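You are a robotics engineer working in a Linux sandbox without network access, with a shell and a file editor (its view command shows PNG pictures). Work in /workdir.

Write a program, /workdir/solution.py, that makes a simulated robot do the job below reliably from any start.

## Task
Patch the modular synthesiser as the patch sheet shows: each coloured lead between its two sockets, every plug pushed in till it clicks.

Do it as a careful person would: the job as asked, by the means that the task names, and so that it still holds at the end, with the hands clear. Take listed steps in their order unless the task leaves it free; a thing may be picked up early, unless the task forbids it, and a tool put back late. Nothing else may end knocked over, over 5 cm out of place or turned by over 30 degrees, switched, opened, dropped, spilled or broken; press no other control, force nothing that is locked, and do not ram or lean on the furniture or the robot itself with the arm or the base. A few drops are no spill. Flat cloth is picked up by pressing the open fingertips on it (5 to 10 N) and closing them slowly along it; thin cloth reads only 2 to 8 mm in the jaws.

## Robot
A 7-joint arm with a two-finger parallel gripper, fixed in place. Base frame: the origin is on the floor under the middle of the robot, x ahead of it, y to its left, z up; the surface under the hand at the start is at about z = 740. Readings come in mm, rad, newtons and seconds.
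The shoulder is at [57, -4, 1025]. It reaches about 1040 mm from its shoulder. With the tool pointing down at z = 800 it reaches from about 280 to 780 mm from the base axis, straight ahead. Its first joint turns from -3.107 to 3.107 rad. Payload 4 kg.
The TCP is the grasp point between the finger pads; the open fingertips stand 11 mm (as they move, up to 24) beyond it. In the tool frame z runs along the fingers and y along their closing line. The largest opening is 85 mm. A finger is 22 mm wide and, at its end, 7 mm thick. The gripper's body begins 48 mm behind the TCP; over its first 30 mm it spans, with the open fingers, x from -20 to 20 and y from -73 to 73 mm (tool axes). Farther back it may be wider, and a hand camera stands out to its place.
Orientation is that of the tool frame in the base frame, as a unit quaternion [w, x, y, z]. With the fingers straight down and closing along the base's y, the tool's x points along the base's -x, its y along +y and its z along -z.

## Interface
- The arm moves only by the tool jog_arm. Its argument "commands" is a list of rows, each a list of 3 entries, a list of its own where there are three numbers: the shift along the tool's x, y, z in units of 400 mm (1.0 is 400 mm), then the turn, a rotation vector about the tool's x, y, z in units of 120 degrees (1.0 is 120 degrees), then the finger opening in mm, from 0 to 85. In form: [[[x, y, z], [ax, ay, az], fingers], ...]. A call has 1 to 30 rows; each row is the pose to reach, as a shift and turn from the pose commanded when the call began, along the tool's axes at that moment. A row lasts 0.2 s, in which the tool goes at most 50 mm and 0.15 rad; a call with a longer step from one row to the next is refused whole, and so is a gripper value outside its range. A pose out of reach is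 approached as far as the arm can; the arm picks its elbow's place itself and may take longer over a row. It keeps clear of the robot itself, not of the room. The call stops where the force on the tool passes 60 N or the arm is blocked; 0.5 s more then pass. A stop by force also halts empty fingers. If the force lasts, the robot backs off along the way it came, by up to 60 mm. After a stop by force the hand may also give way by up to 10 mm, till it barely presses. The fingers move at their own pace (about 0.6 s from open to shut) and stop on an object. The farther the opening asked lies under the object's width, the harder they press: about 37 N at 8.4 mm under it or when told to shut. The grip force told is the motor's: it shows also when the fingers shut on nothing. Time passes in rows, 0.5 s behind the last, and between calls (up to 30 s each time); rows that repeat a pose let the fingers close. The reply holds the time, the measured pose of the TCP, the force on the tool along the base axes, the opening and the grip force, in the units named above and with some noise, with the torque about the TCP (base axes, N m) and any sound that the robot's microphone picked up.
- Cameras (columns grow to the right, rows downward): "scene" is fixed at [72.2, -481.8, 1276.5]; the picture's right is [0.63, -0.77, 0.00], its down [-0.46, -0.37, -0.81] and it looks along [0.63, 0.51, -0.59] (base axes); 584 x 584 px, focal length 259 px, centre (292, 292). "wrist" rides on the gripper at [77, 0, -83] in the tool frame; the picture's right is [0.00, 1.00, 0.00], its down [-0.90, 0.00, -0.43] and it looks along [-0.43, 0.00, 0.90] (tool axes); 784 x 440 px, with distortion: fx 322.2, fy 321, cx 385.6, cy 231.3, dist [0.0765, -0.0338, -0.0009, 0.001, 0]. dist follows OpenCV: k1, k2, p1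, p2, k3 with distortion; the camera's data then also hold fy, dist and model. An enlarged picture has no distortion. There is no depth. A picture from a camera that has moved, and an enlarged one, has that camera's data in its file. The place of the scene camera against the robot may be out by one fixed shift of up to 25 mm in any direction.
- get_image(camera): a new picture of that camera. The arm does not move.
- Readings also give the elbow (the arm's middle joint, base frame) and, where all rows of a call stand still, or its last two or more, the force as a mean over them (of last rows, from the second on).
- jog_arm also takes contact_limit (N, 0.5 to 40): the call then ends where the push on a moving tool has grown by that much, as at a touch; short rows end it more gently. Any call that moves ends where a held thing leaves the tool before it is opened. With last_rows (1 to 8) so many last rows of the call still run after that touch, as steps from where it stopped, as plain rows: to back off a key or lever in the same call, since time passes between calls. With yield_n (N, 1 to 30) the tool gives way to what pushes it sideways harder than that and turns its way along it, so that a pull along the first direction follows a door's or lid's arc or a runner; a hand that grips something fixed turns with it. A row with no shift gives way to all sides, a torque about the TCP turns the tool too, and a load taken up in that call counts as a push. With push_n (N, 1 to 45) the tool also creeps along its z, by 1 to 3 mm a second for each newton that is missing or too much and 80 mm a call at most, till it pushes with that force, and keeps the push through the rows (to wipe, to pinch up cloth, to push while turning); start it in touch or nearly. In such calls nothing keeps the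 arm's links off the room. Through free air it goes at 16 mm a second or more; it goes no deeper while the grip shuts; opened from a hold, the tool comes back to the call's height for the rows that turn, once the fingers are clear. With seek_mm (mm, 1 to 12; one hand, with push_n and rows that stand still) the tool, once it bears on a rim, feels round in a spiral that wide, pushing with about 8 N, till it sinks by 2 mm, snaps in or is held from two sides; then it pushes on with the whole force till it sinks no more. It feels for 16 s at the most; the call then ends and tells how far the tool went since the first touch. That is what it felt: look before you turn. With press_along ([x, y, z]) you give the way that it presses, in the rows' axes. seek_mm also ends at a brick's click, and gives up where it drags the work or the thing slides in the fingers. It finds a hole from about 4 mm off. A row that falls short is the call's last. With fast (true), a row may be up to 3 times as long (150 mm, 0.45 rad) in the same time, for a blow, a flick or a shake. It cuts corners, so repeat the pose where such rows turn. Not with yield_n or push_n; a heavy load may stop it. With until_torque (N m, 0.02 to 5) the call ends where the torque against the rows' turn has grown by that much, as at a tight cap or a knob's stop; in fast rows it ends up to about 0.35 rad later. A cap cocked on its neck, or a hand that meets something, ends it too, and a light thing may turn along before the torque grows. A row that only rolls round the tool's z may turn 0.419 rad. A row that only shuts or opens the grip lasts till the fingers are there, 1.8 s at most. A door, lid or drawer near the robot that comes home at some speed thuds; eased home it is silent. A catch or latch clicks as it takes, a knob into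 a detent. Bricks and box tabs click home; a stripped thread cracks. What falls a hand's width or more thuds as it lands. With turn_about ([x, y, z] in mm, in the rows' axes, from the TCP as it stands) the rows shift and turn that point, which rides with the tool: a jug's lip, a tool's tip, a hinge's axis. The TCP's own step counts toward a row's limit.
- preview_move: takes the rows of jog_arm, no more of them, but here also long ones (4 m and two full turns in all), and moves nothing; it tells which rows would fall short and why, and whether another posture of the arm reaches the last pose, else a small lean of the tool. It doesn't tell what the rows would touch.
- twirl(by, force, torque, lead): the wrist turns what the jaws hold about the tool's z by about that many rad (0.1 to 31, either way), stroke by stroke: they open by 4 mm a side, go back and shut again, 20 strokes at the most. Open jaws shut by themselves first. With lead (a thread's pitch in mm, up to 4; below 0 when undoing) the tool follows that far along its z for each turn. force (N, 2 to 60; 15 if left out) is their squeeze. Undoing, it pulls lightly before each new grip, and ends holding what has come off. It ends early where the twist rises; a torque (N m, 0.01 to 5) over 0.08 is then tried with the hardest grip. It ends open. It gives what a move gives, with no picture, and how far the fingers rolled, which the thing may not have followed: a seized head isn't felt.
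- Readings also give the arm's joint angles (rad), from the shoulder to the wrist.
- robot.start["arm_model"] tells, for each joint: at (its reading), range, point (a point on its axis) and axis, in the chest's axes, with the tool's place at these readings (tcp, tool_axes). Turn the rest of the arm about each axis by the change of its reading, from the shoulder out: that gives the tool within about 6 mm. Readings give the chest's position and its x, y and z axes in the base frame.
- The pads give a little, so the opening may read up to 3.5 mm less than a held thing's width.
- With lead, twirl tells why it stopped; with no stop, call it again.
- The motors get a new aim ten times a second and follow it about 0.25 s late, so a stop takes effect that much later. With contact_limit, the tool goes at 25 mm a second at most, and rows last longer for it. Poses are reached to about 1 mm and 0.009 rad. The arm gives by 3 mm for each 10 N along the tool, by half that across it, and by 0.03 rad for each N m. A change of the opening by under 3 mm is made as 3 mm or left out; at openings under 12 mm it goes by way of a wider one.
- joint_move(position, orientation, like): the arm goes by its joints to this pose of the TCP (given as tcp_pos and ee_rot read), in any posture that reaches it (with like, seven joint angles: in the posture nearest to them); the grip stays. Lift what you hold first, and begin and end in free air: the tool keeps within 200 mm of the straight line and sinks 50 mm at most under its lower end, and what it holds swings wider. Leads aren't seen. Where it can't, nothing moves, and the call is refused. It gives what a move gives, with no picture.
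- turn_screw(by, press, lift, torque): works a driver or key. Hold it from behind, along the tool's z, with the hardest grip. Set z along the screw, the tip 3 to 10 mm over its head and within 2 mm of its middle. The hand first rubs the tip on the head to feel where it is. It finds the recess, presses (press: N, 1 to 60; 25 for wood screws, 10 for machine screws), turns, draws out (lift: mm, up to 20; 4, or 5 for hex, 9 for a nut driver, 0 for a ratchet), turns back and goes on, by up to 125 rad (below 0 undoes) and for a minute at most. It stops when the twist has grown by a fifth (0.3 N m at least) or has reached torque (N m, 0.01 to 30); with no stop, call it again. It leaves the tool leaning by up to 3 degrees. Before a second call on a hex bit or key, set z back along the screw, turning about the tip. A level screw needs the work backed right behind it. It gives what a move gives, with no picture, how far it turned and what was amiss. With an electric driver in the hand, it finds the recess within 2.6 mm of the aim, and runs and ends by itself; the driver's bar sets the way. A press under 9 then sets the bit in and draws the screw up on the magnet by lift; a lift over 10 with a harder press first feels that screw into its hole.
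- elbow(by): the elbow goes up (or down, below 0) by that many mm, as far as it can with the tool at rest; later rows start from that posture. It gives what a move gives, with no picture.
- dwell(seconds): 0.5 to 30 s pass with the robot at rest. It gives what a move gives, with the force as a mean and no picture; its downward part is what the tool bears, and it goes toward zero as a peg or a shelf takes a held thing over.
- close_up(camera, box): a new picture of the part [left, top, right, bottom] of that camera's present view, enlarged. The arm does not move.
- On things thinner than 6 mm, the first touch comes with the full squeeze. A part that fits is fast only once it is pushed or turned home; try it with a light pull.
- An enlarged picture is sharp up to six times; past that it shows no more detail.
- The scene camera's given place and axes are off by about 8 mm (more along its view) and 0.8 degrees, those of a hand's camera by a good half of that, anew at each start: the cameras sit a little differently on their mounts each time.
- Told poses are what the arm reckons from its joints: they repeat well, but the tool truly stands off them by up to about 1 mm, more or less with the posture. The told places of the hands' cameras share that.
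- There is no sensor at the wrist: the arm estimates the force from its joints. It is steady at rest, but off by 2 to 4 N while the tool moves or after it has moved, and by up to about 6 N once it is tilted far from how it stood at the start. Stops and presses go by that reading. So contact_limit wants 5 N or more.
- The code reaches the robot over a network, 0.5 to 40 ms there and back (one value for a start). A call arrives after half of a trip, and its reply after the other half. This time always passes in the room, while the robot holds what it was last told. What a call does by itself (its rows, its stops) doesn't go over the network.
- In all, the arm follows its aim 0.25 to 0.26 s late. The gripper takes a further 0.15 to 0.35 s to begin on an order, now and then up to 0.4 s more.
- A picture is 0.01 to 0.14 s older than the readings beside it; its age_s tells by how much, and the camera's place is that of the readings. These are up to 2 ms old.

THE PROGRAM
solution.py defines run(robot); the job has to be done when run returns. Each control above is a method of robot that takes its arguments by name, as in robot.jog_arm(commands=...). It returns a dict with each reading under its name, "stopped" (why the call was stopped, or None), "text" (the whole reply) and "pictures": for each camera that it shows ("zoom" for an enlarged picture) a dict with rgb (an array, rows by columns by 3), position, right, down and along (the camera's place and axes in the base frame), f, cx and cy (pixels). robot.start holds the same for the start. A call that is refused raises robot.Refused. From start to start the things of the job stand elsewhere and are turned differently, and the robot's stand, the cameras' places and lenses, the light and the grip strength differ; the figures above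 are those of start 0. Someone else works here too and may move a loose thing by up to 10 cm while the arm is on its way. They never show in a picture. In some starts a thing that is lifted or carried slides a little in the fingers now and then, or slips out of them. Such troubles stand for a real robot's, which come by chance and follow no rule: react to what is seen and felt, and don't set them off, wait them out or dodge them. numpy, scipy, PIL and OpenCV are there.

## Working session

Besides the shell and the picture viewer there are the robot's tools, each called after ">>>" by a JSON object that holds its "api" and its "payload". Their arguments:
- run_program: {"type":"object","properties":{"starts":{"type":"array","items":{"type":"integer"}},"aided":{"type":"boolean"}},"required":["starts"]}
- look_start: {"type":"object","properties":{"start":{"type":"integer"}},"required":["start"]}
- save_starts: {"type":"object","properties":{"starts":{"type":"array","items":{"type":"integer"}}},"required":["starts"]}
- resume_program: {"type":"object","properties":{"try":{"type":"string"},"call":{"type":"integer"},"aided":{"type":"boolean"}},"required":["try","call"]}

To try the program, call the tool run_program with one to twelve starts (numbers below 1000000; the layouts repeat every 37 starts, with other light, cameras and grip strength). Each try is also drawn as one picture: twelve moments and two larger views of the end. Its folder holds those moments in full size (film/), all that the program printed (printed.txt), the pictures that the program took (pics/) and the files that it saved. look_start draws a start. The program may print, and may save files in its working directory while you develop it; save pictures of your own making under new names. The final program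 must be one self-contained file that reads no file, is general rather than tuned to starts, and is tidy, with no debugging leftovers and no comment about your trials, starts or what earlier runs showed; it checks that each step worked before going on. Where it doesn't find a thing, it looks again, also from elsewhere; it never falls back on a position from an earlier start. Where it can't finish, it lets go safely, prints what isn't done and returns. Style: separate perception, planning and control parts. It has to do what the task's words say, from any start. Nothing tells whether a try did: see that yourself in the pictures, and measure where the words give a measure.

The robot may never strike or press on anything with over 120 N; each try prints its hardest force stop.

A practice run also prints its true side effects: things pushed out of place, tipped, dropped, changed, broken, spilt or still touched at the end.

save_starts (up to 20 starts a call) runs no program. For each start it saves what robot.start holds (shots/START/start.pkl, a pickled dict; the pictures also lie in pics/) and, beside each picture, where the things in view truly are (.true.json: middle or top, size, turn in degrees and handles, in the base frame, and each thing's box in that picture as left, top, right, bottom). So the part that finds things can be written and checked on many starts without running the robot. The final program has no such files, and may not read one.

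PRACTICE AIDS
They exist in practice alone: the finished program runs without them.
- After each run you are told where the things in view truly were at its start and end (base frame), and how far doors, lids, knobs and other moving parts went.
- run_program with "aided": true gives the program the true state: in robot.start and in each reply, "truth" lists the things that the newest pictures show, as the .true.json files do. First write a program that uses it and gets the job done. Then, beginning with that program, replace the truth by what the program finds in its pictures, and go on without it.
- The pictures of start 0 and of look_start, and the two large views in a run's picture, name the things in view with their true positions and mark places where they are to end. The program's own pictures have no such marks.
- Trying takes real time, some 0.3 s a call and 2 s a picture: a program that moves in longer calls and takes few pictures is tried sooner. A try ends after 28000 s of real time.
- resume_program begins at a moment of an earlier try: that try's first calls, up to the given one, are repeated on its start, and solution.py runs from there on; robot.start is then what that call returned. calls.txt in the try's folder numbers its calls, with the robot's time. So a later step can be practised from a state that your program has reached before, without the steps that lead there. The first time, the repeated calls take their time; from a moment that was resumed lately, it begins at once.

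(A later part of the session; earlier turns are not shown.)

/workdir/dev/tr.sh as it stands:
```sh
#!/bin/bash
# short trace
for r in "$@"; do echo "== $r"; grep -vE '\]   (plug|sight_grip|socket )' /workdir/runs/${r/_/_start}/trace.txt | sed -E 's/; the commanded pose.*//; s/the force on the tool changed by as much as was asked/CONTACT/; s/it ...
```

>>> {"api": "run_program", "payload": {"starts": [77,13,51,89,92,19,27,22,23,28,29,31], "aided": true}}

```text
start 77: the program ran to its end; ended at 2151 s after 843 calls; force stops 0; side effects: none; picture: runs/022_start77/film.png
truly, at the start (base frame, mm): red synthesiser lead middle [680.0, 204.0, 743.0]; red synthesiser plug middle [560.0, 191.0, 747.0], turned -73.0 degrees; red synthesiser plug middle [574.0, 148.0, 747.0], turned -73.0 degrees; yellow synthesiser lead middle [240.0, 710.0, 743.0]; yellow synthesiser plug middle [108.0, 685.0, 747.0], turned -69.0 degrees; yellow synthesiser plug middle [124.0, 642.0, 747.0], turned -69.0 degrees; blue synthesiser lead middle [410.0, 376.0, 743.0]; blue synthesiser plug middle [407.0, 255.0, 747.0], turned 10.0 degrees; blue synthesiser plug middle [452.0, 263.0, 747.0], turned 10.0 degrees; green synthesiser lead middle [322.0, 526.0, 743.0]; green synthesiser plug middle [217.0, 467.0, 747.0], turned -50.0 degrees; green synthesiser plug middle [246.0, 432.0, 747.0], turned -50.0 degrees; purple synthesiser lead middle [844.0, 129.0, 743.0]; purple synthesiser plug middle [723.0, 122.0, 747.0], turned -76.0 degrees; purple synthesiser plug middle [734.0, 78.0, 747.0], turned -76.0 degrees
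truly, at the end (base frame, mm): red synthesiser lead middle [329.0, 443.0, 830.0]; red synthesiser plug middle [448.0, 484.0, 800.0], turned 149.0 degrees; red synthesiser plug middle [335.0, 572.0, 800.0], turned 170.0 degrees; yellow synthesiser lead middle [271.0, 735.0, 743.0]; yellow synthesiser plug middle [134.0, 771.0, 747.0], turned -100.0 degrees; yellow synthesiser plug middle [150.0, 752.0, 747.0], turned -110.0 degrees; blue synthesiser lead middle [378.0, 400.0, 827.0]; blue synthesiser plug middle [477.0, 462.0, 800.0], turned 115.0 degrees; blue synthesiser plug middle [420.0, 506.0, 800.0], turned 134.0 degrees; green synthesiser lead middle [477.0, 384.0, 837.0]; green synthesiser plug middle [591.0, 374.0, 800.0], turned -31.0 degrees; green synthesiser plug middle [506.0, 440.0, 800.0], turned -46.0 degrees; purple synthesiser lead middle [524.0, 287.0, 825.0]; purple synthesiser plug middle [619.0, 351.0, 800.0], turned 114.0 degrees; purple synthesiser plug middle [562.0, 396.0, 800.0], turned 149.0 degrees; modular synthesiser middle [532.0, 504.0, 804.0], turned -38.0 degrees
[843|2151] Stopped, as too many steps failed. Not done: yellow in socket 2, yellow in socket 8. | setbacks 23 | real 2480

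start 13: the program ran to its end; ended at 1102 s after 371 calls; force stops 0; side effects: none; picture: runs/022_start13/film.png
truly, at the start (base frame, mm): red synthesiser lead middle [473.0, -317.0, 743.0]; red synthesiser plug middle [353.0, -306.0, 747.0], turned -84.0 degrees; red synthesiser plug middle [358.0, -352.0, 747.0], turned -84.0 degrees; yellow synthesiser lead middle [530.0, 324.0, 743.0]; yellow synthesiser plug middle [414.0, 394.0, 747.0], turned -112.0 degrees; yellow synthesiser plug middle [397.0, 352.0, 747.0], turned -112.0 degrees; blue synthesiser lead middle [356.0, -56.0, 743.0]; blue synthesiser plug middle [287.0, -155.0, 747.0], turned -24.0 degrees; blue synthesiser plug middle [329.0, -173.0, 747.0], turned -24.0 degrees; green synthesiser lead middle [455.0, 157.0, 743.0]; green synthesiser plug middle [347.0, 210.0, 747.0], turned -105.0 degrees; green synthesiser plug middle [335.0, 165.0, 747.0], turned -105.0 degrees; purple synthesiser lead middle [517.0, -472.0, 743.0]; purple synthesiser plug middle [398.0, -454.0, 747.0], turned -88.0 degrees; purple synthesiser plug middle [399.0, -500.0, 747.0], turned -88.0 degrees; modular synthesiser middle [529.0, -55.0, 804.0], turned -99.0 degrees
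truly, at the end (base frame, mm): red synthesiser lead middle [395.0, 94.0, 844.0]; red synthesiser plug middle [496.0, 153.0, 800.0], turned -22.0 degrees; red synthesiser plug middle [473.0, 12.0, 800.0], turned 73.0 degrees; yellow synthesiser lead middle [376.0, 38.0, 846.0]; yellow synthesiser plug middle [491.0, 118.0, 800.0], turned 87.0 degrees; yellow synthesiser plug middle [456.0, -95.0, 801.0], turned 110.0 degrees; blue synthesiser lead middle [364.0, 25.0, 826.0]; blue synthesiser plug middle [467.0, -24.0, 800.0], turned 85.0 degrees; blue synthesiser plug middle [479.0, 47.0, 800.0], turned 111.0 degrees; green synthesiser lead middle [352.0, -109.0, 839.0]; green synthesiser plug middle [462.0, -59.0, 800.0], turned 87.0 degrees; green synthesiser plug middle [444.0, -166.0, 800.0], turned -129.0 degrees; purple synthesiser lead middle [336.0, -149.0, 833.0]; purple synthesiser plug middle [438.0, -202.0, 800.0], turned 57.0 degrees; purple synthesiser plug middle [450.0, -131.0, 800.0], turned 80.0 degrees; modular synthesiser middle [530.0, -53.0, 804.0], turned -99.0 degrees
[371|1102] Patched: red 1 to 5, yellow 2 to 8, blue 4 to 6, green 7 to 10, purple 9 to 11 | setbacks 0 | real 1489

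start 51: the program ran to its end; ended at 1827 s after 726 calls; force stops 0; side effects: none; picture: runs/022_start51/film.png
truly, at the start (base frame, mm): red synthesiser lead middle [432.0, 294.0, 743.0]; red synthesiser plug middle [337.0, 221.0, 747.0], turned -41.0 degrees; red synthesiser plug middle [372.0, 191.0, 747.0], turned -41.0 degrees; yellow synthesiser lead middle [40.0, 786.0, 743.0]; yellow synthesiser plug middle [-86.0, 736.0, 747.0], turned -59.0 degrees; yellow synthesiser plug middle [-62.0, 697.0, 747.0], turned -59.0 degrees; blue synthesiser lead middle [156.0, 403.0, 743.0]; blue synthesiser plug middle [247.0, 324.0, 747.0], turned 60.0 degrees; blue synthesiser plug middle [270.0, 363.0, 747.0], turned 60.0 degrees; green synthesiser lead middle [202.0, 710.0, 743.0]; green synthesiser plug middle [83.0, 690.0, 747.0], turned -70.0 degrees; green synthesiser plug middle [99.0, 647.0, 747.0], turned -70.0 degrees; purple synthesiser lead middle [634.0, 294.0, 743.0]; purple synthesiser plug middle [591.0, 181.0, 747.0], turned -10.0 degrees; purple synthesiser plug middle [636.0, 173.0, 747.0], turned -10.0 degrees; modular synthesiser middle [330.0, 484.0, 804.0], turned -43.0 degrees
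truly, at the end (base frame, mm): red synthesiser lead middle [172.0, 454.0, 834.0]; red synthesiser plug middle [253.0, 472.0, 801.0], turned 79.0 degrees; red synthesiser plug middle [145.0, 567.0, 800.0], turned 132.0 degrees; yellow synthesiser lead middle [186.0, 398.0, 816.0]; yellow synthesiser plug middle [172.0, 543.0, 800.0], turned 125.0 degrees; yellow synthesiser plug middle [334.0, 400.0, 800.0], turned 138.0 degrees; blue synthesiser lead middle [170.0, 402.0, 821.0]; blue synthesiser plug middle [280.0, 448.0, 800.0], turned 109.0 degrees; blue synthesiser plug middle [226.0, 495.0, 800.0], turned 138.0 degrees; green synthesiser lead middle [275.0, 308.0, 822.0]; green synthesiser plug middle [388.0, 352.0, 800.0], turned 118.0 degrees; green synthesiser plug middle [307.0, 424.0, 800.0], turned 142.0 degrees; purple synthesiser lead middle [322.0, 267.0, 817.0]; purple synthesiser plug middle [415.0, 329.0, 800.0], turned 116.0 degrees; purple synthesiser plug middle [361.0, 376.0, 800.0], turned 139.0 degrees; modular synthesiser middle [338.0, 486.0, 804.0], turned -41.0 degrees
[726|1827] Patched: red 1 to 5, yellow 2 to 8, blue 4 to 6, green 7 to 10, purple 9 to 11 | setbacks 7 | real 2438

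start 89: the program ran to its end; ended at 1180 s after 418 calls; force stops 0; side effects: none; picture: runs/022_start89/film.png
truly, at the start (base frame, mm): red synthesiser lead middle [664.0, 218.0, 746.0]; red synthesiser plug middle [548.0, 177.0, 747.0], turned -60.0 degrees; red synthesiser plug middle [581.0, 134.0, 747.0], turned -55.0 degrees; yellow synthesiser lead middle [84.0, 689.0, 743.0]; blue synthesiser lead middle [170.0, 346.0, 743.0]; blue synthesiser plug middle [285.0, 312.0, 747.0], turned 84.0 degrees; blue synthesiser plug middle [290.0, 357.0, 747.0], turned 84.0 degrees; green synthesiser lead middle [218.0, 524.0, 743.0]; green synthesiser plug middle [101.0, 494.0, 747.0], turned -65.0 degrees; green synthesiser plug middle [121.0, 453.0, 747.0], turned -65.0 degrees; purple synthesiser lead middle [657.0, 191.0, 744.0]; purple synthesiser plug middle [612.0, 80.0, 747.0], turned -12.0 degrees; purple synthesiser plug middle [651.0, 72.0, 747.0], turned -10.0 degrees; modular synthesiser middle [427.0, 433.0, 804.0], turned -47.0 degrees
truly, at the end (base frame, mm): red synthesiser lead middle [232.0, 424.0, 833.0]; red synthesiser plug middle [249.0, 545.0, 800.0], turned 21.0 degrees; red synthesiser plug middle [344.0, 438.0, 800.0], turned 123.0 degrees; yellow synthesiser lead middle [262.0, 376.0, 834.0]; yellow synthesiser plug middle [273.0, 518.0, 800.0], turned 139.0 degrees; yellow synthesiser plug middle [416.0, 357.0, 800.0], turned 154.0 degrees; blue synthesiser lead middle [266.0, 361.0, 829.0]; blue synthesiser plug middle [368.0, 410.0, 800.0], turned 139.0 degrees; blue synthesiser plug middle [320.0, 464.0, 800.0], turned 162.0 degrees; green synthesiser lead middle [345.0, 279.0, 812.0]; green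 synthesiser plug middle [464.0, 303.0, 800.0], turned 103.0 degrees; green synthesiser plug middle [392.0, 384.0, 800.0], turned 122.0 degrees; purple synthesiser lead middle [381.0, 239.0, 831.0]; purple synthesiser plug middle [487.0, 276.0, 800.0], turned 64.0 degrees; purple synthesiser plug middle [440.0, 330.0, 800.0], turned -39.0 degrees; modular synthesiser middle [430.0, 441.0, 804.0], turned -49.0 degrees
[417|1180] Patched: red 1 to 5, yellow 2 to 8, blue 4 to 6, green 7 to 10, purple 9 to 11 | setbacks 1 | real 1562

start 92: the program ran to its end; ended at 1485 s after 500 calls; force stops 0; side effects: none; picture: runs/022_start92/film.png
truly, at the start (base frame, mm): red synthesiser lead middle [423.0, -238.0, 743.0]; red synthesiser plug middle [304.0, -229.0, 747.0], turned -83.0 degrees; red synthesiser plug middle [309.0, -274.0, 747.0], turned -83.0 degrees; yellow synthesiser lead middle [552.0, 409.0, 743.0]; yellow synthesiser plug middle [420.0, 381.0, 747.0], turned -68.0 degrees; yellow synthesiser plug middle [437.0, 338.0, 747.0], turned -68.0 degrees; blue synthesiser lead middle [306.0, -27.0, 743.0]; blue synthesiser plug middle [308.0, -148.0, 747.0], turned 12.0 degrees; blue synthesiser plug middle [353.0, -138.0, 747.0], turned 12.0 degrees; green synthesiser lead middle [442.0, 197.0, 743.0]; green synthesiser plug middle [350.0, 223.0, 747.0], turned -123.0 degrees; green synthesiser plug middle [324.0, 185.0, 747.0], turned -123.0 degrees; purple synthesiser lead middle [432.0, -430.0, 743.0]; purple synthesiser plug middle [311.0, -428.0, 747.0], turned -80.0 degrees; purple synthesiser plug middle [320.0, -473.0, 747.0], turned -80.0 degrees; modular synthesiser middle [520.0, -55.0, 804.0], turned -98.0 degrees
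truly, at the end (base frame, mm): red synthesiser lead middle [404.0, 63.0, 840.0]; red synthesiser plug middle [459.0, 3.0, 800.0], turned -65.0 degrees; red synthesiser plug middle [477.0, 145.0, 800.0], turned 94.0 degrees; yellow synthesiser lead middle [366.0, 15.0, 829.0]; yellow synthesiser plug middle [472.0, 110.0, 800.0], turned 78.0 degrees; yellow synthesiser plug middle [446.0, -104.0, 800.0], turned 104.0 degrees; blue synthesiser lead middle [355.0, 18.0, 825.0]; blue synthesiser plug middle [463.0, 38.0, 800.0], turned -63.0 degrees; blue synthesiser plug middle [455.0, -33.0, 800.0], turned 82.0 degrees; green synthesiser lead middle [351.0, -130.0, 788.0]; green synthesiser plug middle [437.0, -176.0, 800.0], turned 74.0 degrees; green synthesiser plug middle [450.0, -69.0, 800.0], turned 78.0 degrees; purple synthesiser lead middle [329.0, -157.0, 830.0]; purple synthesiser plug middle [433.0, -212.0, 800.0], turned 53.0 degrees; purple synthesiser plug middle [441.0, -140.0, 800.0], turned 76.0 degrees; modular synthesiser middle [519.0, -59.0, 804.0], turned -97.0 degrees
[500|1485] Patched: red 1 to 5, yellow 2 to 8, blue 4 to 6, green 7 to 10, purple 9 to 11 | setbacks 3 | real 1879

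start 19: the program ran to its end; ended at 1287 s after 475 calls; force stops 0; side effects: none; picture: runs/022_start19/film.png
truly, at the start (base frame, mm): red synthesiser lead middle [635.0, -193.0, 743.0]; red synthesiser plug middle [515.0, -201.0, 747.0], turned -75.0 degrees; red synthesiser plug middle [527.0, -245.0, 747.0], turned -75.0 degrees; yellow synthesiser lead middle [572.0, 433.0, 743.0]; yellow synthesiser plug middle [437.0, 438.0, 747.0], turned -82.0 degrees; yellow synthesiser plug middle [443.0, 392.0, 747.0], turned -82.0 degrees; blue synthesiser lead middle [504.0, 63.0, 743.0]; blue synthesiser plug middle [438.0, -38.0, 747.0], turned -22.0 degrees; blue synthesiser plug middle [480.0, -55.0, 747.0], turned -22.0 degrees; green synthesiser lead middle [620.0, 229.0, 743.0]; green synthesiser plug middle [500.0, 240.0, 747.0], turned -84.0 degrees; green synthesiser plug middle [505.0, 194.0, 747.0], turned -84.0 degrees; purple synthesiser lead middle [670.0, -430.0, 743.0]; purple synthesiser plug middle [571.0, -361.0, 747.0], turned -114.0 degrees; purple synthesiser plug middle [552.0, -403.0, 747.0], turned -114.0 degrees
truly, at the end (base frame, mm): red synthesiser lead middle [578.0, 221.0, 837.0]; red synthesiser plug middle [648.0, 256.0, 800.0], turned 54.0 degrees; red synthesiser plug middle [635.0, 113.0, 800.0], turned 83.0 degrees; yellow synthesiser lead middle [534.0, 125.0, 823.0]; yellow synthesiser plug middle [644.0, 221.0, 800.0], turned 83.0 degrees; yellow synthesiser plug middle [625.0, 5.0, 801.0], turned 109.0 degrees; blue synthesiser lead middle [526.0, 113.0, 819.0]; blue synthesiser plug middle [631.0, 77.0, 800.0], turned 59.0 degrees; blue synthesiser plug middle [638.0, 149.0, 800.0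], turned 109.0 degrees; green synthesiser lead middle [526.0, -25.0, 830.0]; green synthesiser plug middle [628.0, 41.0, 800.0], turned 87.0 degrees; green synthesiser plug middle [618.0, -66.0, 800.0], turned 96.0 degrees; purple synthesiser lead middle [509.0, -55.0, 828.0]; purple synthesiser plug middle [615.0, -102.0, 800.0], turned 56.0 degrees; purple synthesiser plug middle [621.0, -30.0, 800.0], turned 86.0 degrees; modular synthesiser middle [696.0, 53.0, 804.0], turned -95.0 degrees
[475|1288] Patched: red 1 to 5, yellow 2 to 8, blue 4 to 6, green 7 to 10, purple 9 to 11 | setbacks 1 | real 1805

start 27: the program ran to its end; ended at 1794 s after 611 calls; force stops 0; side effects: none; picture: runs/022_start27/film.png
truly, at the start (base frame, mm): red synthesiser lead middle [583.0, 166.0, 743.0]; red synthesiser plug middle [463.0, 160.0, 747.0], turned -76.0 degrees; red synthesiser plug middle [474.0, 116.0, 747.0], turned -76.0 degrees; yellow synthesiser lead middle [124.0, 642.0, 743.0]; blue synthesiser lead middle [353.0, 330.0, 743.0]; blue synthesiser plug middle [352.0, 209.0, 747.0], turned 10.0 degrees; blue synthesiser plug middle [397.0, 217.0, 747.0], turned 10.0 degrees; green synthesiser lead middle [250.0, 471.0, 743.0]; green synthesiser plug middle [131.0, 453.0, 747.0], turned -70.0 degrees; green synthesiser plug middle [146.0, 409.0, 747.0], turned -70.0 degrees; purple synthesiser lead middle [807.0, 87.0, 743.0]; purple synthesiser plug middle [699.0, 33.0, 747.0], turned -53.0 degrees; purple synthesiser plug middle [727.0, -4.0, 747.0], turned -53.0 degrees; modular synthesiser middle [464.0, 445.0, 804.0], turned -28.0 degrees
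truly, at the end (base frame, mm): red synthesiser lead middle [271.0, 341.0, 826.0]; red synthesiser plug middle [381.0, 403.0, 800.0], turned 155.0 degrees; red synthesiser plug middle [253.0, 469.0, 800.0], turned 178.0 degrees; yellow synthesiser lead middle [339.0, 321.0, 833.0]; yellow synthesiser plug middle [285.0, 452.0, 800.0], turned 158.0 degrees; yellow synthesiser plug middle [477.0, 353.0, 801.0], turned -176.0 degrees; blue synthesiser lead middle [335.0, 303.0, 824.0]; blue synthesiser plug middle [413.0, 386.0, 800.0], turned 160.0 degrees; blue synthesiser plug middle [349.0, 419.0, 800.0], turned -178.0 degrees; green synthesiser lead middle [498.0, 308.0, 802.0]; green synthesiser plug middle [541.0, 320.0, 800.0], turned 143.0 degrees; green synthesiser plug middle [445.0, 370.0, 800.0], turned 146.0 degrees; purple synthesiser lead middle [493.0, 230.0, 822.0]; purple synthesiser plug middle [509.0, 336.0, 800.0], turned 124.0 degrees; purple synthesiser plug middle [573.0, 303.0, 800.0], turned 159.0 degrees; modular synthesiser middle [460.0, 437.0, 804.0], turned -27.0 degrees
[611|1794] Patched: red 1 to 5, yellow 2 to 8, blue 4 to 6, green 7 to 10, purple 9 to 11 | setbacks 4 | real 2347

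start 22: the program ran to its end; ended at 956 s after 353 calls; force stops 0; side effects: none; picture: runs/022_start22/film.png
truly, at the start (base frame, mm): red synthesiser lead middle [551.0, 103.0, 743.0]; red synthesiser plug middle [435.0, 63.0, 747.0], turned -50.0 degrees; red synthesiser plug middle [465.0, 28.0, 747.0], turned -50.0 degrees; yellow synthesiser lead middle [203.0, 680.0, 743.0]; yellow synthesiser plug middle [113.0, 578.0, 747.0], turned -32.0 degrees; yellow synthesiser plug middle [152.0, 554.0, 747.0], turned -32.0 degrees; blue synthesiser lead middle [404.0, 188.0, 743.0]; blue synthesiser plug middle [497.0, 111.0, 748.0], turned 61.0 degrees; blue synthesiser plug middle [519.0, 151.0, 747.0], turned 61.0 degrees; green synthesiser lead middle [256.0, 529.0, 743.0]; green synthesiser plug middle [179.0, 453.0, 747.0], turned -51.0 degrees; green synthesiser plug middle [208.0, 417.0, 747.0], turned -51.0 degrees; purple synthesiser lead middle [738.0, -55.0, 743.0]; purple synthesiser plug middle [619.0, -75.0, 747.0], turned -69.0 degrees; purple synthesiser plug middle [635.0, -118.0, 747.0], turned -70.0 degrees; modular synthesiser middle [478.0, 400.0, 804.0], turned -41.0 degrees
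truly, at the end (base frame, mm): red synthesiser lead middle [264.0, 360.0, 828.0]; red synthesiser plug middle [393.0, 386.0, 800.0], turned 138.0 degrees; red synthesiser plug middle [285.0, 481.0, 800.0], turned 148.0 degrees; yellow synthesiser lead middle [331.0, 317.0, 834.0]; yellow synthesiser plug middle [312.0, 457.0, 800.0], turned 131.0 degrees; yellow synthesiser plug middle [475.0, 315.0, 801.0], turned 167.0 degrees; blue synthesiser lead middle [319.0, 306.0, 822.0]; blue synthesiser plug middle [420.0, 362.0, 800.0], turned 112.0 degrees; blue synthesiser plug middle [366.0, 409.0, 800.0], turned 140.0 degrees; green synthesiser lead middle [434.0, 213.0, 820.0]; green synthesiser plug middle [529.0, 267.0, 800.0], turned 110.0 degrees; green synthesiser plug middle [448.0, 338.0, 800.0], turned 138.0 degrees; purple synthesiser lead middle [456.0, 185.0, 828.0]; purple synthesiser plug middle [556.0, 243.0, 800.0], turned 110.0 degrees; purple synthesiser plug middle [502.0, 291.0, 800.0], turned 138.0 degrees; modular synthesiser middle [478.0, 400.0, 804.0], turned -41.0 degrees
[353|956] Patched: red 1 to 5, yellow 2 to 8, blue 4 to 6, green 7 to 10, purple 9 to 11 | setbacks 0 | real 1343

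start 23: the program ran to its end; ended at 1059 s after 403 calls; force stops 0; side effects: none; picture: runs/022_start23/film.png
truly, at the start (base frame, mm): red synthesiser lead middle [652.0, 159.0, 743.0]; red synthesiser plug middle [540.0, 117.0, 747.0], turned -58.0 degrees; red synthesiser plug middle [564.0, 78.0, 747.0], turned -58.0 degrees; yellow synthesiser lead middle [179.0, 634.0, 743.0]; yellow synthesiser plug middle [45.0, 618.0, 747.0], turned -73.0 degrees; yellow synthesiser plug middle [58.0, 574.0, 747.0], turned -73.0 degrees; blue synthesiser lead middle [310.0, 429.0, 743.0]; blue synthesiser plug middle [358.0, 318.0, 747.0], turned 35.0 degrees; blue synthesiser plug middle [396.0, 345.0, 747.0], turned 35.0 degrees; green synthesiser lead middle [240.0, 538.0, 744.0]; green synthesiser plug middle [189.0, 437.0, 747.0], turned -28.0 degrees; green synthesiser plug middle [229.0, 415.0, 747.0], turned -28.0 degrees; purple synthesiser lead middle [857.0, 155.0, 743.0]; purple synthesiser plug middle [738.0, 136.0, 747.0], turned -70.0 degrees; purple synthesiser plug middle [754.0, 93.0, 747.0], turned -70.0 degrees
truly, at the end (base frame, mm): red synthesiser lead middle [301.0, 440.0, 828.0]; red synthesiser plug middle [420.0, 480.0, 800.0], turned 148.0 degrees; red synthesiser plug middle [308.0, 570.0, 800.0], turned 172.0 degrees; yellow synthesiser lead middle [362.0, 408.0, 835.0]; yellow synthesiser plug middle [336.0, 547.0, 800.0], turned 145.0 degrees; yellow synthesiser plug middle [504.0, 412.0, 801.0], turned 172.0 degrees; blue synthesiser lead middle [349.0, 397.0, 825.0]; blue synthesiser plug middle [448.0, 457.0, 800.0], turned 112.0 degrees; blue synthesiser plug middle [392.0, 502.0, 800.0],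 turned 136.0 degrees; green synthesiser lead middle [463.0, 310.0, 816.0]; green synthesiser plug middle [560.0, 366.0, 800.0], turned 131.0 degrees; green synthesiser plug middle [476.0, 434.0, 800.0], turned 141.0 degrees; purple synthesiser lead middle [490.0, 283.0, 832.0]; purple synthesiser plug middle [588.0, 344.0, 800.0], turned 113.0 degrees; purple synthesiser plug middle [532.0, 389.0, 800.0], turned 149.0 degrees; modular synthesiser middle [504.0, 498.0, 804.0], turned -39.0 degrees
[399|1059] Patched: red 1 to 5, yellow 2 to 8, blue 4 to 6, green 7 to 10, purple 9 to 11 | setbacks 2 | real 1480

start 28: the program ran to its end; ended at 1017 s after 351 calls; force stops 0; side effects: none; picture: runs/022_start28/film.png
truly, at the start (base frame, mm): red synthesiser lead middle [539.0, 161.0, 744.0]; red synthesiser plug middle [440.0, 101.0, 747.0], turned -13.0 degrees; red synthesiser plug middle [485.0, 91.0, 747.0], turned -13.0 degrees; yellow synthesiser lead middle [177.0, 720.0, 743.0]; yellow synthesiser plug middle [75.0, 631.0, 747.0], turned -39.0 degrees; yellow synthesiser plug middle [110.0, 602.0, 747.0], turned -39.0 degrees; blue synthesiser lead middle [320.0, 326.0, 743.0]; blue synthesiser plug middle [366.0, 214.0, 747.0], turned 33.0 degrees; blue synthesiser plug middle [404.0, 239.0, 747.0], turned 33.0 degrees; green synthesiser lead middle [237.0, 429.0, 743.0]; green synthesiser plug middle [117.0, 429.0, 747.0], turned -79.0 degrees; green synthesiser plug middle [126.0, 383.0, 747.0], turned -79.0 degrees; purple synthesiser lead middle [730.0, 59.0, 743.0]; purple synthesiser plug middle [625.0, 0.0, 747.0], turned -50.0 degrees; purple synthesiser plug middle [654.0, -36.0, 747.0], turned -50.0 degrees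; modular synthesiser middle [426.0, 385.0, 804.0], turned -46.0 degrees
truly, at the end (base frame, mm): red synthesiser lead middle [204.0, 379.0, 826.0]; red synthesiser plug middle [341.0, 378.0, 800.0], turned 135.0 degrees; red synthesiser plug middle [241.0, 481.0, 800.0], turned 111.0 degrees; yellow synthesiser lead middle [274.0, 314.0, 829.0]; yellow synthesiser plug middle [266.0, 455.0, 800.0], turned 139.0 degrees; yellow synthesiser plug middle [416.0, 300.0, 800.0], turned 164.0 degrees; blue synthesiser lead middle [267.0, 307.0, 814.0]; blue synthesiser plug middle [316.0, 403.0, 800.0], turned 136.0 degrees; blue synthesiser plug middle [365.0, 352.0, 800.0], turned -168.0 degrees; green synthesiser lead middle [346.0, 219.0, 819.0]; green synthesiser plug middle [465.0, 248.0, 800.0], turned 101.0 degrees; green synthesiser plug middle [390.0, 326.0, 800.0], turned 135.0 degrees; purple synthesiser lead middle [387.0, 172.0, 831.0]; purple synthesiser plug middle [490.0, 222.0, 800.0], turned 104.0 degrees; purple synthesiser plug middle [440.0, 274.0, 800.0], turned 138.0 degrees; modular synthesiser middle [426.0, 385.0, 804.0], turned -46.0 degrees
[350|1017] Patched: red 1 to 5, yellow 2 to 8, blue 4 to 6, green 7 to 10, purple 9 to 11 | setbacks 1 | real 1463

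start 29: the program ran to its end; ended at 1186 s after 384 calls; force stops 0; side effects: none; picture: runs/022_start29/film.png
truly, at the start (base frame, mm): red synthesiser lead middle [428.0, -207.0, 743.0]; red synthesiser plug middle [310.0, -224.0, 747.0], turned -71.0 degrees; red synthesiser plug middle [325.0, -267.0, 747.0], turned -71.0 degrees; yellow synthesiser lead middle [509.0, 466.0, 743.0]; yellow synthesiser plug middle [375.0, 448.0, 747.0], turned -73.0 degrees; yellow synthesiser plug middle [388.0, 404.0, 747.0], turned -73.0 degrees; blue synthesiser lead middle [353.0, 14.0, 743.0]; blue synthesiser plug middle [349.0, -107.0, 747.0], turned 9.0 degrees; blue synthesiser plug middle [394.0, -100.0, 747.0], turned 9.0 degrees; green synthesiser lead middle [468.0, 261.0, 744.0]; green synthesiser plug middle [380.0, 261.0, 747.0], turned -114.0 degrees; green synthesiser plug middle [361.0, 219.0, 747.0], turned -114.0 degrees; purple synthesiser lead middle [495.0, -365.0, 743.0]; purple synthesiser plug middle [374.0, -375.0, 747.0], turned -74.0 degrees; purple synthesiser plug middle [387.0, -419.0, 747.0], turned -74.0 degrees
truly, at the end (base frame, mm): red synthesiser lead middle [392.0, 124.0, 824.0]; red synthesiser plug middle [510.0, 80.0, 800.0], turned 108.0 degrees; red synthesiser plug middle [478.0, 221.0, 800.0], turned 128.0 degrees; yellow synthesiser lead middle [420.0, 60.0, 831.0]; yellow synthesiser plug middle [486.0, 185.0, 800.0], turned 105.0 degrees; yellow synthesiser plug middle [535.0, -25.0, 800.0], turned 131.0 degrees; blue synthesiser lead middle [404.0, 58.0, 821.0]; blue synthesiser plug middle [519.0, 45.0, 800.0], turned 78.0 degrees; blue synthesiser plug middle [502.0, 115.0, 800.0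], turned 109.0 degrees; green synthesiser lead middle [460.0, -98.0, 808.0]; green synthesiser plug middle [551.0, -95.0, 800.0], turned 101.0 degrees; green synthesiser plug middle [527.0, 10.0, 800.0], turned 97.0 degrees; purple synthesiser lead middle [451.0, -114.0, 823.0]; purple synthesiser plug middle [543.0, -60.0, 800.0], turned 72.0 degrees; purple synthesiser plug middle [559.0, -130.0, 800.0], turned 107.0 degrees; modular synthesiser middle [588.0, 43.0, 804.0], turned -77.0 degrees
[383|1186] Patched: red 1 to 5, yellow 2 to 8, blue 4 to 6, green 7 to 10, purple 9 to 11 | setbacks 1 | real 1640

start 31: the program ran to its end; ended at 989 s after 329 calls; force stops 0; side effects: none; picture: runs/022_start31/film.png
truly, at the start (base frame, mm): red synthesiser lead middle [484.0, -208.0, 743.0]; red synthesiser plug middle [383.0, -138.0, 747.0], turned -97.0 degrees; red synthesiser plug middle [377.0, -183.0, 747.0], turned -97.0 degrees; yellow synthesiser lead middle [466.0, 525.0, 743.0]; yellow synthesiser plug middle [335.0, 493.0, 747.0], turned -67.0 degrees; yellow synthesiser plug middle [353.0, 451.0, 747.0], turned -67.0 degrees; blue synthesiser lead middle [332.0, 146.0, 743.0]; blue synthesiser plug middle [334.0, 31.0, 747.0], turned 2.0 degrees; blue synthesiser plug middle [379.0, 32.0, 747.0], turned 2.0 degrees; green synthesiser lead middle [459.0, 249.0, 743.0]; green synthesiser plug middle [341.0, 226.0, 747.0], turned -68.0 degrees; green synthesiser plug middle [358.0, 184.0, 747.0], turned -68.0 degrees; purple synthesiser lead middle [539.0, -426.0, 743.0]; purple synthesiser plug middle [442.0, -355.0, 747.0], turned -116.0 degrees; purple synthesiser plug middle [422.0, -396.0, 747.0], turned -116.0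 degrees; modular synthesiser middle [583.0, 36.0, 804.0], turned -95.0 degrees
truly, at the end (base frame, mm): red synthesiser lead middle [425.0, 187.0, 822.0]; red synthesiser plug middle [521.0, 95.0, 800.0], turned 88.0 degrees; red synthesiser plug middle [533.0, 239.0, 800.0], turned 96.0 degrees; yellow synthesiser lead middle [429.0, 103.0, 831.0]; yellow synthesiser plug middle [530.0, 203.0, 800.0], turned 90.0 degrees; yellow synthesiser plug middle [513.0, -13.0, 800.0], turned 115.0 degrees; blue synthesiser lead middle [414.0, 91.0, 813.0]; blue synthesiser plug middle [518.0, 59.0, 800.0], turned 62.0 degrees; blue synthesiser plug middle [524.0, 131.0, 800.0], turned 81.0 degrees; green synthesiser lead middle [403.0, -20.0, 824.0]; green synthesiser plug middle [507.0, -84.0, 800.0], turned 57.0 degrees; green synthesiser plug middle [515.0, 23.0, 800.0], turned 83.0 degrees; purple synthesiser lead middle [398.0, -74.0, 832.0]; purple synthesiser plug middle [504.0, -120.0, 800.0], turned 60.0 degrees; purple synthesiser plug middle [510.0, -48.0, 800.0], turned 90.0 degrees; modular synthesiser middle [583.0, 36.0, 804.0], turned -95.0 degrees
[329|989] Patched: red 1 to 5, yellow 2 to 8, blue 4 to 6, green 7 to 10, purple 9 to 11 | setbacks 0 | real 1397
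```

```bash
cd /workdir/dev; S=1 ./tr.sh 022_77 | cut -c1-150 | awk 'NR<=110' | grep -v 'survey [0-7]' 
```

```text
== 022_77
[20|48] unhook  green -1
[20|48] make green@[-242 127 7.] az164 tilt0.0 f0 -> [-418 120 7.] turn-46 
[37|90]  ~ CONTACT
[37|90] bring_back
[50|121] unhook  green -1
[50|121] hop -1
[58|156]  ~ CONTACT
[61|162]  ~ CONTACT
[63|165]  ~ the held thing left the tool
[73|182] make blue@[ 66 168 7.] az-134 tilt22.0 f0 -> 4 park[160 100.] turn134 bend1 
[104|276] make blue@[ 87 116 7.] az-68 tilt22.0 f0 -> 6 turn68 
[123|327]  ~ went: [13.1, 18.5, -9.7] | heard: snap
[134|345] make green@[-169 133 7.] az180 tilt22.0 f0 -> 7 park[268 100.] turn-180 draw[-459 332.] bend1 
[147|373]  ~ CONTACT
[147|373] bring_back
[150|377] Setback: CONTACT
[160|400] unhook  green -1
[160|400] make green@[-307 125 7.] az147 tilt0.0 f0 -> [-395 155 7.] turn-20 
[177|439]  ~ CONTACT
[177|439] bring_back
[190|470] unhook  green -1
[190|470] hop -1
[198|505]  ~ CONTACT
[213|533] make green@[-302 114 7.] az157 tilt22.0 f0 -> 7 park[-232 100.] turn-157 draw[-404 35.] bend-1 
[226|563]  ~ CONTACT
[226|563] bring_back
[229|568] Setback: CONTACT
[239|587] unhook  green -1
[239|587] make green@[-302 120 7.] az156 tilt26.0 f0 -> [-491 -16 7.] turn-69 
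[258|636]   lowered short by 2.0
[268|660] unhook  green -1
[268|660] hop -1
[276|695]  ~ CONTACT
[291|723] make red@[221 157 7.] az145 tilt22.0 f0 -> 5 park[-304 100.] turn-145 bend-1 
[323|831] make red@[-219 109 7.] az65 tilt27.0 f0 -> 1 turn-65 
[356|909] make purple@[429 141 7.] az141 tilt0.0 f0 -> [342 208 7.] turn0 
[374|954]  ~ CONTACT
[374|954]   lowered short by 3.5
[384|984] make purple@[345 205 7.] az130 tilt22.0 f0 -> 9 park[340 100.] turn-130 bend1 
[416|1070] make purple@[284 103 7.] az-66 tilt27.0 f0 -> 11 turn66 
[445|1130] make green@[-467 -4 7.] az99 tilt27.0 f0 -> 10 park[376 100.] turn-99 draw[-379 226.] bend-1 
[463|1199]  ~ CONTACT
[463|1199] bring_back
[466|1207]  ~ CONTACT
[466|1207]   lowered short by 22.5
[466|1207] Setback: CONTACT
[488|1268] unhook  green -1
[488|1268] hop -1
[496|1304]  ~ CONTACT
[499|1309] Setback: the end of the case did not stay lifted
[519|1362] make yellow@[-452 -35 7.] az59 tilt27.0 f0 -> 8 park[364 100.] turn-59 bend1 
[527|1395] Setback: the yellow plug does not lie as it was seen
[535|1408] make green@[-480 24 7.] az138 tilt14.0 f1 -> [-443 72 7.] turn-40 
[552|1454] bring_back
[555|1457] Setback: the green plug is not held properly
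[571|1492] make green@[-480 24 7.] az137 tilt14.0 f1 -> [-443 71 7.] turn-40 
[586|1517]   lowered short by 4.5
[597|1541] make green@[-435 73 7.] az124 tilt27.0 f0 -> 10 park[376 100.] turn-124 draw[-287 283.] bend-1 
[630|1653]   gaps {4: -0.8, 6: 1.2, 5: 0.2, 1: -1.1, 9: 0.0, 11: 0.6, 10: 5.7}
[630|1653] make green@[305 104 7.] az-35 tilt27.0 f0 -> 7 turn35 
[669|1756] survey 8 y(-439,-30,106) y(-466,-37,120)
[669|1756] Setback: no loose plug can be taken
[683|1789] survey 8 y(-439,-29,108)
[683|1789] Setback: no loose plug can be taken
[695|1814] survey 8 y(-439,-29,107) y(-465,-37,119)
[695|1814] Setback: no loose plug can be taken
[707|1841] survey 8 y(-439,-30,106) y(-465,-38,116)
[707|1841] Setback: no loose plug can be taken
[713|1855] survey 8 y(-440,-29,108) y(-467,-37,107)
[713|1855] Setback: no loose plug can be taken
[727|1886] survey 8 y(-439,-30,107)
[727|1886] Setback: no loose plug can be taken
[733|1898] survey 8 y(-439,-30,104) y(-467,-38,104)
[733|1898] Setback: no loose plug can be taken
[739|1911] survey 8 y(-439,-29,108) y(-468,-38,103)
[739|1911] Setback: no loose plug can be taken
[751|1935] survey 8 y(-439,-29,107) y(-465,-36,118)
[751|1935] Setback: no loose plug can be taken
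[757|1949] survey 8 y(-439,-29,106) y(-469,-36,107)
[757|1949] Setback: no loose plug can be taken
[771|1981] survey 8 y(-439,-29,107)
[771|1981] Setback: no loose plug can be taken
[777|1994] survey 8 y(-440,-30,107) y(-467,-38,106)
[777|1994] Setback: no loose plug can be taken
[791|2026] survey 8 y(-439,-30,108)
[791|2026] Setback: no loose plug can be taken
[803|2051] survey 8 y(-439,-30,106) y(-466,-37,120)
```

```bash
cd /workdir/dev; ./tr.sh 022_51 022_27 | cut -c1-130
```

```text
== 022_51
[18|56] unhook  red 1
[18|56] make red@[231 110 7.] az-178 tilt0.0 f0 -> [458 95 7.] turn68 
[44|114] unhook  red 1
[44|114] hop 1
[48|137]  ~ CONTACT
[51|143]  ~ CONTACT
[64|178] make blue@[24 76 7.] az-80 tilt18.0 f0 -> 4 park[160 100.] turn80 bend1 
[91|249] make blue@[ 90 118 7.] az-68 tilt18.0 f0 -> 6 turn68 
[124|326] make red@[110 69 7.] az131 tilt14.0 f0 -> 5 park[-304 98.] turn-131 draw[553 285.] bend-1 
[141|372]  ~ CONTACT
[141|372] bring_back
[144|376] Setback: CONTACT
[154|401] unhook  red 1
[154|401] make red@[390 86 7.] az-139 tilt0.0 f0 -> [461 117 7.] turn25 
[171|440]  ~ CONTACT
[171|440] bring_back
[184|465] unhook  red 1
[184|465] hop 1
[188|489]  ~ CONTACT
[191|492]  ~ CONTACT
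[203|521] make red@[421 101 7.] az-122 tilt18.0 f0 -> 5 park[196 100.] turn122 draw[328 283.] bend1 
[216|549]  ~ CONTACT
[216|549] bring_back
[219|554] Setback: CONTACT
[229|574] unhook  red 1
[229|574] hop 1
[237|602]  ~ CONTACT
[240|607]  ~ CONTACT
[253|639] make yellow@[-433 32 7.] az161 tilt0.0 f0 -> [-376 51 7.] turn0 
[277|692] make yellow@[-375 49 7.] az166 tilt18.0 f0 -> 8 park[364 100.] turn-166 bend1 
[305|774] make yellow@[291 101 7.] az-62 tilt18.0 f0 -> 2 turn62 
[338|867] make green@[-318 -57 7.] az152 tilt0.0 f0 -> [-337 0 7.] turn0 
[362|930] make green@[-277 -35 7.] az151 tilt14.0 f1 -> [-311 70 7.] turn40 
[390|1002] make green@[-312 65 7.] az-179 tilt18.0 f0 -> 7 park[268 100.] turn179 bend1 
[423|1099] make green@[197 117 7.] az-63 tilt18.0 f0 -> 10 turn63 
[452|1170]   gaps {4: 0.6, 6: 1.9, 8: 4.4, 2: 2.1, 7: -0.6, 10: 2.0}
[456|1180] make purple@[426 -39 7.] az-148 tilt18.0 f0 -> 9 park[340 100.] turn148 bend1 
[483|1248]   gaps {4: 1.1, 6: 1.8, 8: 4.2, 2: 2.6, 7: -0.7, 10: 2.1, 9: 0.2}
[483|1248] make purple@[267 119 7.] az-65 tilt18.0 f0 -> 11 turn65 
[508|1294]   gaps {4: 0.5, 6: 1.4, 8: 4.1, 2: 2.6, 7: -0.1, 10: -0.5, 9: 0.1, 11: 1.8}
[512|1304] make red@[158 116 7.] az134 tilt18.0 f0 -> 1 park[-448 86.] turn-134 draw[586 307.] bend-1 
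[524|1328]  ~ the held thing left the tool
[524|1328] bring_back
[527|1331] Setback: the held thing left the tool
[537|1357] unhook  red 1
[537|1357] hop 1
[545|1385]  ~ CONTACT
[548|1391]  ~ CONTACT
[556|1410]   gaps {4: 1.5, 6: 2.8, 8: 4.3, 2: -4.2, 7: -0.1, 10: 1.4, 9: 0.5, 11: 2.7}
[560|1421] make red@[159 151 7.] az148 tilt18.0 f0 -> 5 park[-304 92.] turn-148 draw[572 325.] bend-1 
[574|1449]  ~ CONTACT
[574|1449] bring_back
[577|1454] Setback: CONTACT
[583|1470]   gaps {4: 1.3, 6: 1.2, 8: 4.3, 2: 0.2, 7: -1.8, 10: 2.3, 9: -0.1, 11: 2.6}
[587|1480] make red@[178 155 7.] az156 tilt18.0 f0 -> 1 park[-448 84.] turn-156 draw[583 327.] bend-1 
[601|1508]  ~ CONTACT
[601|1508] bring_back
[604|1513] Setback: CONTACT
[610|1529]   gaps {4: 0.9, 6: 2.8, 8: 4.2, 2: 2.7, 7: -0.9, 10: 1.3, 9: -0.5, 11: 2.3}
[614|1539] make red@[422 127 7.] az-117 tilt18.0 f0 -> 1 park[-448 84.] turn117 draw[365 346.] bend1 
[643|1625] make red@[-256 110 7.] az43 tilt18.0 f0 -> 5 turn-43 
[653|1656] Setback: the red plug does not lie as it was seen
[661|1673] make red@[-255 111 7.] az43 tilt18.0 f0 -> 5 turn-43 
[665|1682] Setback: the red plug does not lie as it was seen
[673|1698] make red@[-255 111 7.] az43 tilt0.0 f0 -> [-295 66 7.] turn0 
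[697|1752] make red@[-295 65 7.] az45 tilt18.0 f0 -> 5 turn-45 
[726|1827] Patched: red 1 to 5, yellow 2 to 8, blue 4 to 6, green 7 to 10, purple 9 to 11
== 022_27
[18|62] unhook  green -1
[18|62] make green@[-287 79 7.] az138 tilt0.0 f0 -> [-458 -51 7.] turn-34 
[43|139] unhook  green -1
[43|139] hop -1
[51|168]  ~ CONTACT
[54|172] Setback: the end of the case did not stay lifted
[65|205] unhook  green -1
[65|205] hop -1
[73|234]  ~ CONTACT
[76|239]  ~ CONTACT
[93|304] make blue@[  4 187 7.] az-142 tilt18.0 f0 -> 6 park[-268 94.] turn142 draw[ 26 421.] bend-1 
[125|406] make blue@[-188 110 7.] az64 tilt18.0 f0 -> 4 turn-64 
[154|462] make green@[-434 -37 7.] az79 tilt18.0 f0 -> 7 park[268 100.] turn-79 draw[-303 298.] bend-1 
[171|515]  ~ CONTACT
[171|515] bring_back
[174|521] Setback: CONTACT
[184|562] unhook  green -1
[184|562] hop -1
[192|590]  ~ CONTACT
[195|594] Setback: the end of the case did not stay lifted
[206|614] unhook  green -1
[206|614] hop -1
[210|626]  ~ CONTACT
[213|631] Setback: the end of the case did not stay lifted
[228|668] make green@[-433 -31 7.] az53 tilt18.0 f0 -> 10 park[376 100.] turn-53 draw[-317 298.] bend1 
[265|786] make green@[371 124 7.] az-137 tilt18.0 f0 -> 7 turn137 
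[294|856] make red@[138 176 7.] az131 tilt18.0 f0 -> 5 park[-304 73.] turn-131 bend-1 
[321|929]   gaps {6: 1.5, 4: 1.5, 10: 0.5, 7: 5.1, 5: 0.3}
[321|929] make red@[-225 93 7.] az58 tilt18.0 f0 -> 1 turn-58 
[350|983]   socket_gap 7 green -0.2
[354|991] make purple@[443 200 7.] az153 tilt0.0 f0 -> [440 260 7.] turn40 
[378|1055]   gaps {6: 1.2, 4: 1.5, 10: 0.6, 7: 5.2, 5: -0.1, 1: 0.2}
[382|1086] make purple@[439 258 7.] az171 tilt18.0 f0 -> 9 park[340 100.] turn-171 bend1 
[404|1155]  ~ went: [7.7, 15.0, -9.3] | sank
[405|1156] push_home 9
[409|1165]  ~ CONTACT
[409|1165]   draw_out False
[419|1204]   socket_gap 9 purple 3.3
[419|1204] press_again 9 3.3
[424|1216] push_home 9
[437|1263]   socket_gap 9 purple 4.4
[437|1263]   gaps {6: 1.1, 4: 0.7, 10: -1.2, 7: -1.4, 5: -0.4, 1: 0.0, 9: 4.4}
[437|1263] unplug 9 4.4 
[443|1278]   draw_out True
[443|1278] lay_down  9 [-1.4  0 18.8] th22.0 None
[455|1334] make purple@[189 133 7.] az-6 tilt18.0 f0 -> 11 park[412 100.] turn6 bend1 
[486|1441] make purple@[361 114 7.] az-69 tilt18.0 f0 -> 9 turn69 
[510|1502]  ~ went: [10.4, 20.7, -11.8] | sank
[511|1503] push_home 9
[515|1512]  ~ CONTACT
[515|1512]   draw_out False
[525|1529]   socket_gap 9 purple 4.1
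[525|1529]   gaps {6: 1.3, 4: 1.7, 10: -1.7, 7: 2.9, 5: 0.5, 1: 0.1, 11: 2.5, 9: 4.1}
[525|1529] press_again 9 4.1
[534|1560] push_home 9
[536|1565]  ~ heard: snap
[547|1609] make yellow@[-446 30 7.] az156 tilt18.0 f0 -> 2 park[-472 50.] turn-156 bend-1 
[578|1700]   gaps {6: 2.0, 4: 1.3, 10: -2.2, 7: -1.5, 5: 0.8, 1: 1.4, 11: 1.2, 9: -0.5, 2: 4.7}
[582|1708] make yellow@[-369 97 7.] az61 tilt18.0 f0 -> 8 turn-61 
[611|1794] Patched: red 1 to 5, yellow 2 to 8, blue 4 to 6, green 7 to 10, purple 9 to 11
```

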